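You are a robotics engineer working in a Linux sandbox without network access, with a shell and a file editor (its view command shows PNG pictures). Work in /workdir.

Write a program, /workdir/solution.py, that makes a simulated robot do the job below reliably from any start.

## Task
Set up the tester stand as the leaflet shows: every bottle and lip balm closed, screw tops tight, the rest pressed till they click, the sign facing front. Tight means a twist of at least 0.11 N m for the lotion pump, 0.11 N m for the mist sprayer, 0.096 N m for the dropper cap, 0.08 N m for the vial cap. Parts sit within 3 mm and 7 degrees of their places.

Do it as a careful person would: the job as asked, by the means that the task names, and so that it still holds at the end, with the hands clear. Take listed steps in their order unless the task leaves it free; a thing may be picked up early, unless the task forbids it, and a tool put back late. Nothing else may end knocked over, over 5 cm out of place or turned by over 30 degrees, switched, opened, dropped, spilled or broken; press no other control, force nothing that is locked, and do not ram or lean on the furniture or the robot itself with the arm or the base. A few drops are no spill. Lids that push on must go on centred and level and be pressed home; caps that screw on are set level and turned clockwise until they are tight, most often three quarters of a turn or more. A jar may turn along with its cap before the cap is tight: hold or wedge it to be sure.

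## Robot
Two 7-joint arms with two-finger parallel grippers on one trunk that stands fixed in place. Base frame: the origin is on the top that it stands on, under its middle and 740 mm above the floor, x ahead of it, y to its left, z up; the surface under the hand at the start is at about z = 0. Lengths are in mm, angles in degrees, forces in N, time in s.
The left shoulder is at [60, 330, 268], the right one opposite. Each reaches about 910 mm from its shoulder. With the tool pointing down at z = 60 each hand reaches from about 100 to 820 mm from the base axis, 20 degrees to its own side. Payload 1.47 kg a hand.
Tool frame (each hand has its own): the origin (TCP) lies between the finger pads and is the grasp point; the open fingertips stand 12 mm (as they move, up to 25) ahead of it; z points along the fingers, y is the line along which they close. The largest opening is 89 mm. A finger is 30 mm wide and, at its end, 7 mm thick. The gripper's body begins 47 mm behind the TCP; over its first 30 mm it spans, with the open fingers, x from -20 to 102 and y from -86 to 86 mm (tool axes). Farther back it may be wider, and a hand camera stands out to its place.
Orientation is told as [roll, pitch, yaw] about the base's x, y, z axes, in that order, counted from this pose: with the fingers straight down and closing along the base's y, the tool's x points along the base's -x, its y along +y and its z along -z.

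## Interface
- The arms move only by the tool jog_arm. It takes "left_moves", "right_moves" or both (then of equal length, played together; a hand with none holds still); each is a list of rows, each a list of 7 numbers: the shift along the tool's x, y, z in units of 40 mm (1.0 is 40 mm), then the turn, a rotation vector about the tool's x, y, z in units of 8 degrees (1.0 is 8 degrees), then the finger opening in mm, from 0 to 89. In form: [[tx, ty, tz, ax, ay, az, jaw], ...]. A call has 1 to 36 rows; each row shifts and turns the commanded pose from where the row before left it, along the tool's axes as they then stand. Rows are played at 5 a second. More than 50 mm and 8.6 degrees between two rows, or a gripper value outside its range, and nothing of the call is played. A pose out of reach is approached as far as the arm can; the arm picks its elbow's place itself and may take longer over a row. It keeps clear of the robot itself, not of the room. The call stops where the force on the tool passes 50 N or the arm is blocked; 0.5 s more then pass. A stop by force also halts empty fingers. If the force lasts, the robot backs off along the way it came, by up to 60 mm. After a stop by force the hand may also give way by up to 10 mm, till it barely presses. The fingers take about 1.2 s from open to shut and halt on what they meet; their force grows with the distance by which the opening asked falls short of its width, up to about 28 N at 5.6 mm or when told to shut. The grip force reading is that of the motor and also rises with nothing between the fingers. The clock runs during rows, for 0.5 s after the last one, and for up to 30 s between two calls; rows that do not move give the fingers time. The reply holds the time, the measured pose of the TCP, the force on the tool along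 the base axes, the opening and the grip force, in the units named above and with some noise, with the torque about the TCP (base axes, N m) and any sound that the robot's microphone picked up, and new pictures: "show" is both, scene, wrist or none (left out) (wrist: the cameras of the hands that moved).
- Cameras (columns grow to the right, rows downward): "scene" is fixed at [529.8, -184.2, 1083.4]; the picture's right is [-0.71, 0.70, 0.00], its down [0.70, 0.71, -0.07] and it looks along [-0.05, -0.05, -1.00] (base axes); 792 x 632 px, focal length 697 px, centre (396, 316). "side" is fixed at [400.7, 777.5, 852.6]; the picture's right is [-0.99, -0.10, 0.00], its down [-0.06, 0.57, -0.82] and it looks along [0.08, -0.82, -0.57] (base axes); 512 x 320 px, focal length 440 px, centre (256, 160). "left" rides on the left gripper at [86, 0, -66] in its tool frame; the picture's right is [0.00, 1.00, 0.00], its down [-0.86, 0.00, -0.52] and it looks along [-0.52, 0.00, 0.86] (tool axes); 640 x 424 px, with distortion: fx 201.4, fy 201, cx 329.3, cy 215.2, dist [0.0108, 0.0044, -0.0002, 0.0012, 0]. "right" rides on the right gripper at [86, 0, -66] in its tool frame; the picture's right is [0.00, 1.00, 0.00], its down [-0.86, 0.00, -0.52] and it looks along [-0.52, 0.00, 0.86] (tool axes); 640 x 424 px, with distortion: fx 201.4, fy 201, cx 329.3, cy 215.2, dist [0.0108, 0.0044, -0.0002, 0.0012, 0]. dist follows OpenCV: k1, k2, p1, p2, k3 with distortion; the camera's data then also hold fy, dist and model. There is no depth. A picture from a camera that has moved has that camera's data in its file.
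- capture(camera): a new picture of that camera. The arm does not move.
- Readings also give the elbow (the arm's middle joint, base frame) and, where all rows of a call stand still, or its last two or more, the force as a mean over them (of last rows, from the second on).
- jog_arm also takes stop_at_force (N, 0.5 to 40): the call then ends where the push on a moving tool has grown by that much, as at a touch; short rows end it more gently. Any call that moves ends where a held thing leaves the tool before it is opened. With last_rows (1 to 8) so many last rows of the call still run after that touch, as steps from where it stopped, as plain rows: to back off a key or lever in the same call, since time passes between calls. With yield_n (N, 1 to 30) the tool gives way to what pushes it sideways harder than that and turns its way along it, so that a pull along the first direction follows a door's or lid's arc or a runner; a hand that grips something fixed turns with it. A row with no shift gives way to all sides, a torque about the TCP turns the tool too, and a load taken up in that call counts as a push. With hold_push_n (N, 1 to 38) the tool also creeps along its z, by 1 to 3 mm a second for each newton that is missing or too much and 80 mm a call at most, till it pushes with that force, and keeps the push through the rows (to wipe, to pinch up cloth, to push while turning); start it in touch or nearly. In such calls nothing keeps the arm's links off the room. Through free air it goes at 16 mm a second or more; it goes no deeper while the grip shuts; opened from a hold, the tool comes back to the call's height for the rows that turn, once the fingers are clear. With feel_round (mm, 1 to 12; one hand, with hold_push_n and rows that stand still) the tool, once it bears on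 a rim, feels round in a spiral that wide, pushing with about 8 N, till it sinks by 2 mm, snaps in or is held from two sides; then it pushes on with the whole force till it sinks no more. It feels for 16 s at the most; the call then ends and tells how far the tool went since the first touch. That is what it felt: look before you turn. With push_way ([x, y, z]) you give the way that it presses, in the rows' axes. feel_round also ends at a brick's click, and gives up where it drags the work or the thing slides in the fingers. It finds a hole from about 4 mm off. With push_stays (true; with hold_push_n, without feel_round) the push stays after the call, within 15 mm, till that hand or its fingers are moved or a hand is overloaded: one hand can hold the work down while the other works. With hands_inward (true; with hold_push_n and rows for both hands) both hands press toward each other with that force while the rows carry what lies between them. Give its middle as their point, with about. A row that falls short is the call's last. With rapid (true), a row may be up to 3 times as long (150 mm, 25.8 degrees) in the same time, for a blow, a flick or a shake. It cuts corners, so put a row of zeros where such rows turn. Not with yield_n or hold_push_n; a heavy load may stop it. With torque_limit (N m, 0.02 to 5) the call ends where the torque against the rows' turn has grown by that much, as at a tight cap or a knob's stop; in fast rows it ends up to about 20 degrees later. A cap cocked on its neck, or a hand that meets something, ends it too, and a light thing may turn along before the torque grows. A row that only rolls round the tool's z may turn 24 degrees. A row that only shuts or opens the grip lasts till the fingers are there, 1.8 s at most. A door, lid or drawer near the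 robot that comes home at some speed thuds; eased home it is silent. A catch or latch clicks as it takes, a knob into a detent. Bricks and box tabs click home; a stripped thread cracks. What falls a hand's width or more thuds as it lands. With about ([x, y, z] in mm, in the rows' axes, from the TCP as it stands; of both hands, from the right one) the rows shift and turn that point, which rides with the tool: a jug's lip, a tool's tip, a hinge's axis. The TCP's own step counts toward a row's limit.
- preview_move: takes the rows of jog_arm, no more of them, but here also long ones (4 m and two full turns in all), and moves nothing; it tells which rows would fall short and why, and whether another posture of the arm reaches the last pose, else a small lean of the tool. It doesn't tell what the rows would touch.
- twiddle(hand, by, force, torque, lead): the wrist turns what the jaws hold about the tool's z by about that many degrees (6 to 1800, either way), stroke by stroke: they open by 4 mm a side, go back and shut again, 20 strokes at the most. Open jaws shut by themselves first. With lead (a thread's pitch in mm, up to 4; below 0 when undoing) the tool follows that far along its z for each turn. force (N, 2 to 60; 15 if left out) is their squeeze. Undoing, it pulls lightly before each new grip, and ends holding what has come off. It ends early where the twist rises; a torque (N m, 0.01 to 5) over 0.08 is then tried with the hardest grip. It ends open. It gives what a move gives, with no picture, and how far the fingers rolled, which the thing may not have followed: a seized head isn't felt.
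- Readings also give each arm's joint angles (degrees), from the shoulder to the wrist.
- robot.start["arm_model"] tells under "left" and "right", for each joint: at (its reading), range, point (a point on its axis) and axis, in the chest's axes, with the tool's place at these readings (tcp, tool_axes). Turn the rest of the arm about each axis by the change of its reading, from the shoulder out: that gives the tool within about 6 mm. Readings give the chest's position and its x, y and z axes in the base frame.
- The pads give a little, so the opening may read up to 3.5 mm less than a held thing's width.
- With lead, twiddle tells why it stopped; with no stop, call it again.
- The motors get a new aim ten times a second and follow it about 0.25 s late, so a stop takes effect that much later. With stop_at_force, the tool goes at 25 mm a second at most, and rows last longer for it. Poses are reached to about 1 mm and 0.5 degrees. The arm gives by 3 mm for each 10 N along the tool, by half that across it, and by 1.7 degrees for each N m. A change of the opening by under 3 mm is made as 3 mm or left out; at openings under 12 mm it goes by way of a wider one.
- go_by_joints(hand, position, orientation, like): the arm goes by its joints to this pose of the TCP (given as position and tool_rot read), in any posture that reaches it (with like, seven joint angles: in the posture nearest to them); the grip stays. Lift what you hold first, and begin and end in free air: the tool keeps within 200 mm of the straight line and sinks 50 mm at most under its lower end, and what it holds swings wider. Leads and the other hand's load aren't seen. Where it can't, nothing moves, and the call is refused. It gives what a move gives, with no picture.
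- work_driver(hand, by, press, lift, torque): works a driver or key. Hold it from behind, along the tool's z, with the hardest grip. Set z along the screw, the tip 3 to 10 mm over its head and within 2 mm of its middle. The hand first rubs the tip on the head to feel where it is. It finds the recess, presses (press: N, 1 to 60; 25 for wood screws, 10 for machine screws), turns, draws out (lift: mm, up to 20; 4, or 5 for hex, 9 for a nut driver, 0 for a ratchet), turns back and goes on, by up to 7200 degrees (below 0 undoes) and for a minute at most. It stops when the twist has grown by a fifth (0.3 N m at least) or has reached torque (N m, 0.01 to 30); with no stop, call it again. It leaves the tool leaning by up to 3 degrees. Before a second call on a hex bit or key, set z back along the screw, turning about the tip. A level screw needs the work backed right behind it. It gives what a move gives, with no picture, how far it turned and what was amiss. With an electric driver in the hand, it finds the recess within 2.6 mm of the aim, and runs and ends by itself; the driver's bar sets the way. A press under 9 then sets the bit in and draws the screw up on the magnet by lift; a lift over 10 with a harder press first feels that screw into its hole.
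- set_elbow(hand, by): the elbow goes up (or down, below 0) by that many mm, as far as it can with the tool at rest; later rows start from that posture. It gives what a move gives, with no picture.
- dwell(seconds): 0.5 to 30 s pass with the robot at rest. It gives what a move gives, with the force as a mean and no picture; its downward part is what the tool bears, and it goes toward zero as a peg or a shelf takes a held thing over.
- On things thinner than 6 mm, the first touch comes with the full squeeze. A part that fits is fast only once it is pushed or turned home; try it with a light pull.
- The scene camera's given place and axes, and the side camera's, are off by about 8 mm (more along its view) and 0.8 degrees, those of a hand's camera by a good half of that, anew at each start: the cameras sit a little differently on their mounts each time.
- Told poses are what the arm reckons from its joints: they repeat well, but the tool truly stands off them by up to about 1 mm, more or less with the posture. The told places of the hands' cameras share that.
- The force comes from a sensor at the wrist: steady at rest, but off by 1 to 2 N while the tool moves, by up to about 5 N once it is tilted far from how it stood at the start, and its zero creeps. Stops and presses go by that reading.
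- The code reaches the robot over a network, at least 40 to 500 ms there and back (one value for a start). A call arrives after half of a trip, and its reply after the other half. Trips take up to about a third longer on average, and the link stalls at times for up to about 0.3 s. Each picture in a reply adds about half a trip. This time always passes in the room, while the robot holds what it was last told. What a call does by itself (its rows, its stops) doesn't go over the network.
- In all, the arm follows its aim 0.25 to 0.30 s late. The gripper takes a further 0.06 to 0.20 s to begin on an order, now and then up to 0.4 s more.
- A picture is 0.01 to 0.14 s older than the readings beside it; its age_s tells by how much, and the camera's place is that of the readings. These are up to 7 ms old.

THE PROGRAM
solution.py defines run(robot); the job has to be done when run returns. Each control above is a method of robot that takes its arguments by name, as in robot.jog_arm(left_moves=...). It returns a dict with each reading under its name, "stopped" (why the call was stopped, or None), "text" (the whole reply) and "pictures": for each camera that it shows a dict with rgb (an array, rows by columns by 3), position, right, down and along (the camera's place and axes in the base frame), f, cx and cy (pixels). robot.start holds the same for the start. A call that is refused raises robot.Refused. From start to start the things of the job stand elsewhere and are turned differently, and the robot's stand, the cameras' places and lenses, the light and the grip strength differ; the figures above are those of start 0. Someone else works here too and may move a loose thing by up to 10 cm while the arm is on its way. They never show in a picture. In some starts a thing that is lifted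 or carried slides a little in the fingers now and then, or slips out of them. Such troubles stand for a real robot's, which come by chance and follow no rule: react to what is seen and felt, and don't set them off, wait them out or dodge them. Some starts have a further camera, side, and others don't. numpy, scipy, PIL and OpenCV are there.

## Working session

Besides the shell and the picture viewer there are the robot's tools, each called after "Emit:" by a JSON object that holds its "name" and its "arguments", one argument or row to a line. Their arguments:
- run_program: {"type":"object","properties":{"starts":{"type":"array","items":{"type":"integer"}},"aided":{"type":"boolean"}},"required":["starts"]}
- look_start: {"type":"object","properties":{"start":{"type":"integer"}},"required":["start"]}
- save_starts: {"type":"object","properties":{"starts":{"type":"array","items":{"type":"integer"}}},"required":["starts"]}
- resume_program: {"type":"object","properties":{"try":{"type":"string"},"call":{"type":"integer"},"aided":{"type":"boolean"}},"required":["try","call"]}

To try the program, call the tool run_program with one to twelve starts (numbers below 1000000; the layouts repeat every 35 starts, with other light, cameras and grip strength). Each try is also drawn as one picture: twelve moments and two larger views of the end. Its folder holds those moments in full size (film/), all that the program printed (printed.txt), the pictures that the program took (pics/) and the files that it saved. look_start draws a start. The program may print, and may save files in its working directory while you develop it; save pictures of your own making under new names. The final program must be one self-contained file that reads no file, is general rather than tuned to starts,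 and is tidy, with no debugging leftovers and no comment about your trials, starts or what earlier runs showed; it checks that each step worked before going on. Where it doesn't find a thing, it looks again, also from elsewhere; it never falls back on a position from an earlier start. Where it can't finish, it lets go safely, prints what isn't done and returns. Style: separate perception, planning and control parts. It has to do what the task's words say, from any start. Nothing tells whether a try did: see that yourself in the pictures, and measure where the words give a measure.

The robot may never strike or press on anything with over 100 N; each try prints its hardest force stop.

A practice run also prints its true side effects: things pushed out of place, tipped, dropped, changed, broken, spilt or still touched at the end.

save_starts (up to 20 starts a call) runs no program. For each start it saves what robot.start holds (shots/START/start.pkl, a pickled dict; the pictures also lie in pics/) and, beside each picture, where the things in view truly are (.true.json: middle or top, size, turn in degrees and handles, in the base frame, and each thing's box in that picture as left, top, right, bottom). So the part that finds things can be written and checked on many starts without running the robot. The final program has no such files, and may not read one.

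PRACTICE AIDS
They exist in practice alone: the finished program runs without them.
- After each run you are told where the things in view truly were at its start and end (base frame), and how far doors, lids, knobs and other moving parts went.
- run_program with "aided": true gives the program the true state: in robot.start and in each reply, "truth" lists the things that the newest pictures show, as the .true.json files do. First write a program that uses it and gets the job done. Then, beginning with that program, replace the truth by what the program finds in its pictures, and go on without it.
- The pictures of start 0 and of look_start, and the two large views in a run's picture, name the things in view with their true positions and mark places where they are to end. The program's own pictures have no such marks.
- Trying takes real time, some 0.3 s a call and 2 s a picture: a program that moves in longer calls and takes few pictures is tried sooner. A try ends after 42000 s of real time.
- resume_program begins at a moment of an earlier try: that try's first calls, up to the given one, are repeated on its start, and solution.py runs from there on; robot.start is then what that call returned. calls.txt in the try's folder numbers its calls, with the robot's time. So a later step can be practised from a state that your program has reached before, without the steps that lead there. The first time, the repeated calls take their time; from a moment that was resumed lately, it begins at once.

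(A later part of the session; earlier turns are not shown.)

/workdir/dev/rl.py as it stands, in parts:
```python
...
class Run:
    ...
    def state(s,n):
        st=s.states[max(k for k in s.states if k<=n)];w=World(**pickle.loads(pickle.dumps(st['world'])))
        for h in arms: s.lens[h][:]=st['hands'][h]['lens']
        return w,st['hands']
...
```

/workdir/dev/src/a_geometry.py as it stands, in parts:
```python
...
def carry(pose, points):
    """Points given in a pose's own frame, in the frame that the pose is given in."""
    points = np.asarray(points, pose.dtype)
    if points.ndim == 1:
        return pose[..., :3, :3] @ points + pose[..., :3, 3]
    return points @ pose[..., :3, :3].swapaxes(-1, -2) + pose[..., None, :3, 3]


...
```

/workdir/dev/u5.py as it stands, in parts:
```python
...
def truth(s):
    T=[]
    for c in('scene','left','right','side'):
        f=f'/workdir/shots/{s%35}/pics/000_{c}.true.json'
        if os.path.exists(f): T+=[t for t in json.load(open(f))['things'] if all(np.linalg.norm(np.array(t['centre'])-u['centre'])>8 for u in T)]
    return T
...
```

View /workdir/pics/m.png

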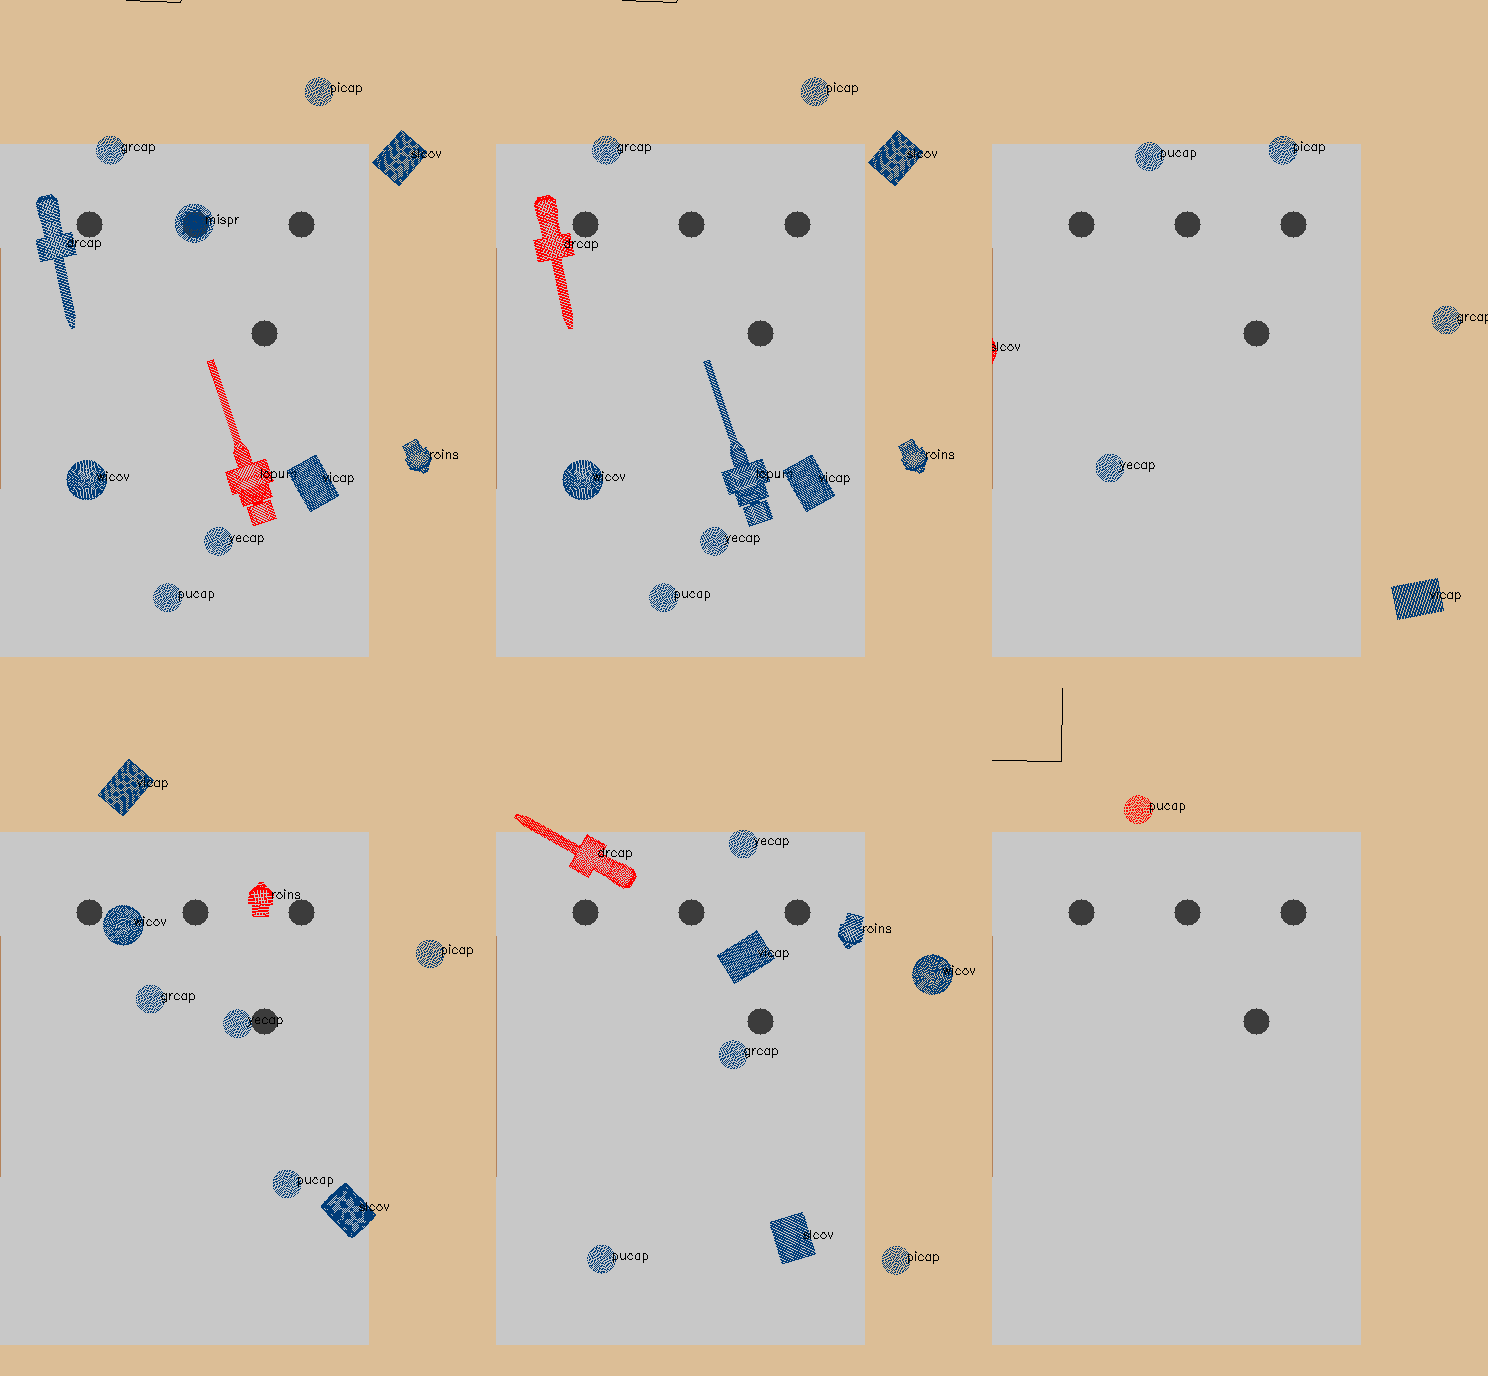

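```bash
cd /workdir/dev; sed -n 84,359p src/d3_search.py; python - <<'E'
from u5 import *
R=Run('031_start2');w,_=R.state(100);inv=np.linalg.inv(w.stand)
for t in truth(2):
    if 'cover' in t['name'] or 'vial cap' in t['name']: print(t['name'],carry(inv,np.array(t['centre'],float)),t['tilt'])
print([l[:900] for l in R.log if l.startswith('SURVEY')]);print([l for l in R.log if l.startswith('LOCATE slim')])
E
```

```text
    light = cv2.medianBlur(((filled - offset) * scale + 0.5).clip(0, 255).astype(np.uint8), window) / scale + offset
    own[0] -= light[..., 0]
    return own, light[..., 1:].transpose(2, 0, 1)


@lru_cache(maxsize=None)
def sprite(kind, standing):
    """What a part shows from directions 0, 10 ... 180 degrees off its axis, the eye being on the side of its x.

    Returns, for each direction, points counted from its middle, their layers of evidence and the area shown. The points
    are INSIDE ones on its face, then AROUND ones on its outline and as many just beyond it. Of a clear cover that stands
    on end only the closed end catches the light.
    """
    skin = kind.skin(0.6)
    if kind.clear and standing:
        skin = skin[skin[:, 2] > kind.height - 0.1]
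    levels, names = zip(*kind.paints)
    paint = np.array([LAYERS.index(name) for name in names])[np.searchsorted(levels, skin[:, 2] - 1e-6)]
    if names == ("silver",):
        paint[(skin[:, 2] == kind.mouth[0]) & (np.hypot(*skin[:, :2].T) < kind.mouth[1])] = LAYERS.index("black")
    points, layers, areas = [], [], []
    for slant in range(0, 181, 10):
        local = (skin - UP * kind.middle) @ turn(1, slant)
        order = np.argsort(-local[:, 2])
        shown = order[np.unique(np.round(local[order, :2]) @ [1000, 1], return_index=True)[1]]
        shape = np.zeros((200, 200), np.uint8)
        shape[tuple(np.round(local[shown, 1::-1] + 100).astype(int).T)] = 1
        chosen = [evenly(shown, INSIDE)]
        flat = [local[chosen[0], :2]]
        for size in (1, 7):
            grown = cv2.dilate(shape, cv2.getStructuringElement(cv2.MORPH_ELLIPSE, (size, size)))
            contours, _ = cv2.findContours(grown, cv2.RETR_EXTERNAL, cv2.CHAIN_APPROX_NONE)
            flat.append(evenly(np.vstack(contours)[:, 0], AROUND) - 100.0)
            chosen.append(shown[np.linalg.norm(flat[-1][:, None] - local[shown, :2], axis=2).argmin(1)])
        points.append(np.c_[np.vstack(flat), local[np.concatenate(chosen), 2]] @ turn(1, slant).T)
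        layers.append(np.r_[paint[chosen[0]], [EDGE] * AROUND, paint[chosen[2]]])
        areas.append(len(shown))
    return np.float32(points), np.array(layers), np.float32(areas)


def evenly(items, count):
    return items[((np.arange(count) + 0.5) * len(items) / count).astype(int)]


class Evidence:
    """For each paint, how much likelier each pixel of a view shows it than the bare bench: log odds, in tenths."""

    def __init__(self, view, world):
        self.view = view
        off_grounds, post, covered = backdrop(view, world)
        ground = off_grounds.argmin(0)
        own, tint = shades(view, ground, ~covered & ~post)
        hues, bare = own - np.concatenate([0 * tint[:1], tint]), 1.0
        for off, (level, spread, *hue) in zip(off_grounds, GROUNDS.tolist()):
            shaded = bell(own[0], level - 0.15, 0.2) * (own[0] < level)
            bare += (off < 6) * (0.8 * bell(own[0], level, spread) + 0.25 * shaded) * hue_density(hues, *hue)
        self.odds = np.full((len(LAYERS), *ground.shape), 10, np.int8)
        plain = GROUNDS[:, [0, 2, 3]][ground].transpose(2, 0, 1)
        for layer, (name, paint) in zip(self.odds, PAINTS.items()):
            pure, at_edge = (bell(c[0], *paint[:2]) * hue_density(c - SEE_THROUGH.get(name, 0) * plain, *paint[2:])
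                             for c in (own, own + 0.7 * (own - plain)))
            layer[:] = 10 * np.log((0.8 * pure + 0.5 * at_edge) / bare + 0.06)
            layer[post] = 0 if name in GREYS else np.maximum(layer[post], 0)
        for slant, layer in enumerate(self.odds[EDGE:-1]):
            step = np.sqrt(sum(cv2.filter2D(channel, -1, edge_filter(slant)) ** 2 for channel in own))
            grain = [np.median(step[::4, ::4][(ground == k)[::4, ::4]]) if np.any(ground[::4, ::4] == k) else 0
                     for k in range(len(GROUNDS))]
            crest = step / cv2.dilate(step + 1e-6, np.uint8(np.abs(edge_frame(slant)[0, 5:-5, 5:-5]) < 0.6))
            layer[:] = np.clip(20 * np.log(step / (2.4 * np.float32(grain)[ground] + 0.012) + 0.1), -15, 25)
            layer[:] = np.minimum(layer, np.clip(90 * (crest - 0.62), -5, 25))
        self.odds[EDGE:-1, cv2.dilate(np.uint8(post), np.ones((3, 3))) > 0] = 0
        covered[[0, -1]] = covered[:, [0, -1]] = True
        self.odds[:, covered] = 0

    def look_up(self, layers, pixels):
        _, rows, columns = self.odds.shape
        pixels = (pixels + 0.5).astype(np.int32)
        return self.odds[layers, pixels[..., 1].clip(0, rows - 1), pixels[..., 0].clip(0, columns - 1)]

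    def weight(self, points):
        return np.minimum((250 / np.linalg.norm(points - self.view.eye, axis=-1)) ** 2, 2)

    def explain(self, kind, pose):
        """Takes the pixels that a part covers out of the search."""
        if kind.length:
            pieces = [box(-kind.length / 2 - 4, kind.length / 2 + 4, -7, 7, 0, kind.height + 4, 30)]
        else:
            pieces = [np.vstack([ring(r0 + 1.5, z0 - 1.5, 12), ring(r1 + 1.5, z1 + 1.5, 12)])
                      for (z0, r0), (z1, r1) in zip(kind.profile, kind.profile[1:])]
        covered = np.zeros(self.odds.shape[1:], np.uint8)
        for piece in pieces:
            pixels = self.view.project(carry(pose, piece))
            if self.view.frames(pixels).any():
                cv2.fillConvexPoly(covered, cv2.convexHull((pixels + 0.5).astype(np.int32)), 1)
        self.odds[:, covered > 0] = 0

    def support(self, kind, middles, axes, in_view=False):
        """Log odds times area for parts at these middles and axes; or, with in_view, just the area that can be seen."""
        points, layers, areas = sprite(kind, bool(abs(axes[0, 2]) > 0.95))
        toward = unit(self.view.eye - middles)
        cosine = np.sum(toward * axes, -1, keepdims=True)
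        row = np.round(np.degrees(np.arccos(cosine[:, 0].clip(-1, 1))) / 10).astype(int)
        side = unit(toward - cosine * axes + [1e-4, 2e-4, 0])
        frame = np.stack([side, np.cross(axes, side), axes], 1).astype(np.float32)
        pixels, layers = self.view.project(np.float32(middles[:, None]) + points[row] @ frame), layers[row]
        rim = pixels[:, INSIDE:-AROUND]
        slants = azimuth(np.roll(rim, 1, 1) - np.roll(rim, -1, 1)) * SLANTS / 180
        layers[:, INSIDE:-AROUND] += np.round(slants).astype(int) % SLANTS
        odds = self.look_up(-1 if in_view else layers, pixels)
        odds[:, -AROUND:] = np.maximum(odds[:, -AROUND:], 0)
        face, outline, spill = (part.mean(1) / 10 for part in np.split(odds, [INSIDE, INSIDE + AROUND], axis=1))
        colour, doubt = face - spill, np.maximum(face - spill - 2 * np.maximum(outline, 0), 0)
        mean = face if in_view else colour - 0.7 * doubt + 1.3 * outline
        return mean * areas[row] * self.weight(middles)


@dataclass
class Sighting:
    kind: Kind
    middle: np.ndarray
    axis: np.ndarray
    score: float
    area: float

    @property
    def pose(self):
        return along(self.middle - self.axis * self.kind.middle, self.axis)

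    def overlaps(self, other):
        """Whether the two would have to fill the same space."""
        cores = [carry(s.pose, [UP * z for z in steps(min(6, s.kind.middle), s.kind.height - 6, 4)]) for s in (self, other)]
        radii = [np.interp(steps(min(6, s.kind.middle), s.kind.height - 6, 4), *np.transpose(s.kind.profile))
                 for s in (self, other)]
        return (np.linalg.norm(cores[0][:, None] - cores[1], axis=2) < 0.7 * (radii[0][:, None] + radii[1])).any()

    @property
    def worth(self):
        """Its rank among rivals: by score and cleanness, and lower for a squat part on its side, which is rare."""
        rare = self.kind.height < self.kind.width and abs(self.axis[2]) < 0.95
        return self.score * abs(self.score) / max(self.area, 1) * (0.5 if rare else 1)

    @property
    def in_view(self):
        return self.area > 0.35 * sprite(self.kind, abs(self.axis[2]) > 0.95)[2].min()

    @property
    def plausible(self):
        """Whether enough of it was seen, and that clearly enough, to believe in it."""
        return self.in_view and self.score > 0.6 * self.area


class Search:
    """Looks for parts in several views of one region, the surest first; what one part explains, no other may claim."""

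    CELL = 2.5

    def __init__(self, views, world, known, centre=None, radius=np.inf):
        self.world, self.evidence = world, [Evidence(view, world) for view in views]
        for name, pose in known:
            self.explain(KINDS[name], pose)
        x0, x1, y0, y1 = BENCH
        if centre is not None:
            x, y, _ = carry(np.linalg.inv(world.stand), centre)
            x0, x1, y0, y1 = x - radius, x + radius, y - radius, y + radius
        grid = sheet(x0, x1, y0, y1, 0, self.CELL)
        self.grid = carry(world.stand, grid).reshape(len(np.unique(grid[:, 1])), -1, 3).astype(np.float32)
        self.grid[..., 2] = world.ground(self.grid)

    def explain(self, kind, pose):
        for evidence in self.evidence:
            evidence.explain(kind, pose)

    def support(self, kind, middles, axes, in_view=False):
        middles, axes = (a.reshape(-1, 3) for a in np.broadcast_arrays(middles, axes))
        return sum(evidence.support(kind, middles, axes, in_view) for evidence in self.evidence)

    def sighting(self, kind, middle, axis):
        return Sighting(kind, middle, axis, *[self.support(kind, middle, axis, in_view)[0] for in_view in (False, True)])

    def blots(self, paint, height, size, round_top=False):
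        """The few spots on the ground above which, at that height, a patch of paint of about that size shows best."""
        points = self.grid + np.float32(UP * height)

        face = outline = 0
        for evidence in self.evidence:
            pixels, weight = evidence.view.project(points), np.float32(evidence.weight(points))
            face += weight * evidence.look_up(LAYERS.index(paint), pixels)
            if round_top:
                outline += weight * np.max([evidence.look_up(EDGE + k, pixels) for k in range(SLANTS)], 0)
        total = cv2.GaussianBlur(face, (0, 0), size / 4 / self.CELL)
        if round_top:
            hoop = bell(np.hypot(*np.indices((19, 19)) - 9) * self.CELL, size / 2, 1.0)
            outline = cv2.filter2D(outline, -1, hoop / hoop.sum())
            total = np.minimum(0.5 * total, np.maximum(outline, 0)) + outline
        peaks = np.flatnonzero((total == cv2.dilate(total, np.ones((9, 9)))) & (total != 0))
        return self.grid.reshape(-1, 3)[peaks[np.argsort(-total.ravel()[peaks])[:8]]].astype(float)

    def guesses(self, kind):
        """Rough (middle, axis) pairs, for all the ways in which the part can rest."""
        radius, tries = max(r for _, r in kind.profile), []
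        headings = direction(np.arange(0.0, 360, 12))
        for (low, _), (high, paint) in zip([(0, ""), *kind.paints], kind.paints):
            size = 2 * np.interp(steps(low + 0.2, high, 2), *np.transpose(kind.profile)).max()
            if high - low > 10 and size > 9:
                slides = (kind.middle - steps(low + size / 3, max(high - size / 3, low + size / 3), 4))[:, None, None]
                tries += [(spot + UP * radius + slides * headings, headings) for spot in self.blots(paint, radius, size)]
        paint = next(name for level, name in kind.paints if level >= kind.middle)
        ends = [(kind.middle, UP)] * kind.stands + [(kind.height - kind.middle, -UP)] * (paint in GREYS[1:])
        for height, axis in ends:
            showing, span = kind.height * (1 + axis[2] * kind.clear) / 2, max(4, kind.height / 6)
            tries += [(spot + sheet(-span, span, -span, span, height, max(span / 4, 2)), axis)
                      for spot in self.blots(paint, showing, kind.width, kind.clear)]
        if kind.profile[0][1] < 5.5:
            tries += [(carry(self.world.stand, (x, y, MAT_TOP + 3 + kind.middle)), UP) for x, y, *_ in POSTS[:4]]
        found = []
        for middles, axes in tries:
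            middles, axes = (a.reshape(-1, 3) for a in np.broadcast_arrays(middles, axes))
            score = self.support(kind, middles, axes)
            found.append((score.max(), middles[score.argmax()], axes[score.argmax()]))
        return [guess[1:] for guess in sorted(found, key=lambda guess: -guess[0])[:7] if guess[0] > 0]

    def climb(self, kind, middle, axis):
        """Improves a guess by small steps. A lying part may also be raised or pitched a little, at a price."""
        lying = abs(axis[2]) < 0.95
        x = np.r_[middle, azimuth(axis), 90 - angle_between(axis, UP)]
        level = np.r_[self.world.ground(middle) + max(r for _, r in kind.profile), 0] if lying else x[[2, 4]]
        moves = np.diag([1, 1, 0.7, 140 / kind.height, 100 / kind.height])[[0, 1, 2, 3, 4] if lying else [0, 1]]
        moves = np.vstack([0 * moves[:1], moves, -moves])
        for size in (3.0, 1.5, 0.75):
            for _ in range(6):
                tried = x + size * moves
                score = self.support(kind, tried[:, :3], direction(tried[:, 3], tried[:, 4]))
                best = np.argmax(score - np.abs(score) * (np.abs(tried[:, [2, 4]] - level) @ [0.008, 0.002]))
                x = tried[best]
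                if best == 0:
                    break
        return self.sighting(kind, x[:3], direction(x[3], x[4]))

    def sightings(self, kind):
        guesses = self.guesses(kind)
        if kind.name in self.world.parts:
            guesses.append((self.world.middle(kind.name), self.world.parts[kind.name][:3, 2]))
        found = [self.climb(kind, *guess) for guess in guesses]
        lying = [s for s in found if abs(s.axis[2]) < 0.95 and kind.height < 70]
        return found + [self.climb(kind, s.middle + s.axis * (kind.height - 2 * kind.middle), -s.axis) for s in lying]

    def find(self, names):
        """The sightings of as many of these parts as can be seen."""
        found = {}
        while len(found) < len(names):
            hopefuls = [s for name in names if name not in found for s in self.sightings(KINDS[name])
                        if s.plausible and not self.world.under_leaflet(s.middle)]
            sure = []
            for hopeful in share_out(hopefuls):
                now = self.sighting(hopeful.kind, hopeful.middle, hopeful.axis)
                if now.plausible and now.score > 0.75 * hopeful.score:
                    sure.append(now)
                    self.explain(now.kind, now.pose)
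            if not sure:
                break
            found.update({s.kind.name: s for s in sure})
        return found


def share_out(sightings):
    """At most one sighting for each part and each spot, chosen so that they score most together; the best first."""
    spots, names, table = [], sorted({s.kind.name for s in sightings}), {}
    for s in sorted(sightings, key=lambda s: -s.worth):
        spot = next((i for i, first in enumerate(spots) if first.overlaps(s)), len(spots))
        spots += [s] * (spot == len(spots))
        table.setdefault((names.index(s.kind.name), spot), s)
    worth = np.zeros((len(names), len(spots)))
    for place, s in table.items():
        worth[place] = s.worth
    chosen = [table[place] for place in zip(*linear_sum_assignment(worth, maximize=True)) if place in table]
    return sorted(chosen, key=lambda s: -s.worth)
wide clear cover [ 205.6 -123.6   22.6] 0
slim clear cover [204.5  -1.9  19.6] 90
vial cap [ 396.5 -142.3   11.6] 90
["SURVEY set() {'sign': [0.0, 121.0, 106.0, 0, 0], 'lotion bottle': [-190.0, 85.0, 65.0, 0, 1], 'lotion pump': [283.0, 46.0, 22.0, -133, 91], 'dropper cap': [313.0, -83.0, 20.0, -84, 90], 'mist bottle': [-261.0, 86.0, 57.0, 0, 0], 'roller insert': [378.0, 119.0, 8.0, 165, 90], 'pink cap': [313.0, 137.0, 17.0, 0, 0], 'mist sprayer': [252.0, 90.0, 77.0, 0, 0], 'purple cap': [230.0, 133.0, 17.0, 0, 0], 'yellow cap': [205.0, -62.0, 17.0, 0, 0], 'pink tube': [-262.0, -127.0, 44.0, 0, 0], 'scent vial': [-155.0, -142.0, 47.0, 0, 0], 'wide cover': [206.0, -124.0, 21.0, 0, 0], 'yellow tube': [-261.0, 33.0, 44.0, 0, 0], 'green cap': [415.0, 31.0, 9.0, 0, 0], 'slim cover': [207.0, -4.0, 19.0, -179, 90], 'serum bottle': [-407.0, 71.0, 14.0, -42, 90], 'purple tube': [-347.0, 121.0, 44.0, 0, 0], 'green tube': [-307.0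, 115.0, 44.0, 0, 0], 'vial cap': [398.0, -143.0, 10.0, 146, 90]}"]
['LOCATE slim cover set() [122.1  10.8  21.5] [52.2 30.4 -0. ] h-100 t180', 'LOCATE slim cover set() [121.8  10.6  21.5] [ 0.3 -0.1  0. ] h-108 t180', 'LOCATE slim cover set() [126.2  16.6  21.5] [-7.4 -1.1 -0. ] h167 t0', 'LOCATE slim cover set() [124.4   0.8  21.5] [12.5  9.9  0. ] h115 t180', 'LOCATE slim cover set() [123.4 -61.4  21.5] [44.6 43.5  0. ] h-102 t0', 'LOCATE slim cover set() [122.9 -12.2  21.5] [-34.3 -35.3   0. ] h-26 t0', 'LOCATE slim cover set() [122.8 -68.5  21.5] [39.8 39.8 -0. ] h169 t180', 'LOCATE slim cover set() [123.4 -65.5  21.7] [-2.6 -1.7  0.1] h96 t180']
```

```bash
cd /workdir; wc -l dev/src/*; ls runs | tail -12
```

```text
# NOTES (keep up to date; context gets compacted)
## Task facts
Leaflet steps (keep order): 1 stand (already there) 2 bottles into upper holes (lotion,mist,serum,vial from -u to +u) 3 pump/sprayer/dropper (screw), roller (press)
4 wide cover(lotion), slim cover(mist), vial cap(screw) 5 tubes pink,yellow,green,purple 6 balm caps (same colours) 7 sign in slot. No labels in leaflet -> yaw free.
Stand frame S: origin stand centre on table, u = base yaw 135, v = back (base 225). start0 origin (515.55,-332.75); starts 1,14,25,31: (480.4,-296.9).
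Stand u+-130, v -75..75, step at v=-15, z 30 / 50; upper holes v=16.4 u=-92,-24,40,98 r=21,18,15,11.3 floor z=34; lower holes v=-43.6 u=+-30,+-90 r 9.3; slot v 56.8..64.2 u+-86
Mat u+-360, v -180..140, z=8 (things on it wake and roll slowly once anything on it is touched). Sign starts at v=120 (170x4x110, z 8..118). Table: v>-228,u>-505. Wall v~565, cork board ~535 (elbow hit it at v=482!).
Posts (u,v,top): A(173,87,~102) B(252,90, holds sprayer) C(318,90,66) D(295,21.5,20); rings r~12.5 h~16 at u=-185.5,-245.5 v=-55.5; u=-186,-246,-306 v=11.4
Truth list lacks balm caps; its yaw is useless for lying things. Lying at start: pump,dropper,roller,vial cap,slim cover nearly always; wide cover, serum, vial, tubes sometimes.
## Robot
xArm7; j7 dead zone when camera side points to own shoulder. jog = min-norm IK (predictable), go_by_joints = linear in joints. tip(w)=sqrt(3025-(w/2-9)^2)-30.
TR(yaw,tilt): tilt>0 camera side up; camera side dir = yaw+180. Camera looks straight down at tilt 31. Table-level tilt range about -40..65.
Hand cam mount error up to 9 mm along view, f 0.5%, centre 1-2 px: calibrate on the stand edges (0.2 px).
Exploration helpers: dev/xk.py, dev/xv.py (not for the final file). Write logs to a file (printed tail costs tokens). Each run reply costs ~1.3k tokens per start.
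      0 dev/src/__pycache__
    169 dev/src/a_geometry.py
    125 dev/src/b_robot.py
    181 dev/src/c_things.py
     85 dev/src/d2_parts.py
    359 dev/src/d3_search.py
    179 dev/src/d4_judge.py
    410 dev/src/d_vision.py
    561 dev/src/e_planning.py
    219 dev/src/f_control.py
    141 dev/src/g_scout.py
    300 dev/src/h_skills.py
    125 dev/src/i_job.py
   2854 total
027_start8
028_start8
029_start5
030_start5
031_start0
031_start1
031_start13
031_start2
031_start3
031_start4
031_start5
031_start8wc: dev/src/__pycache__: Is a directory
```

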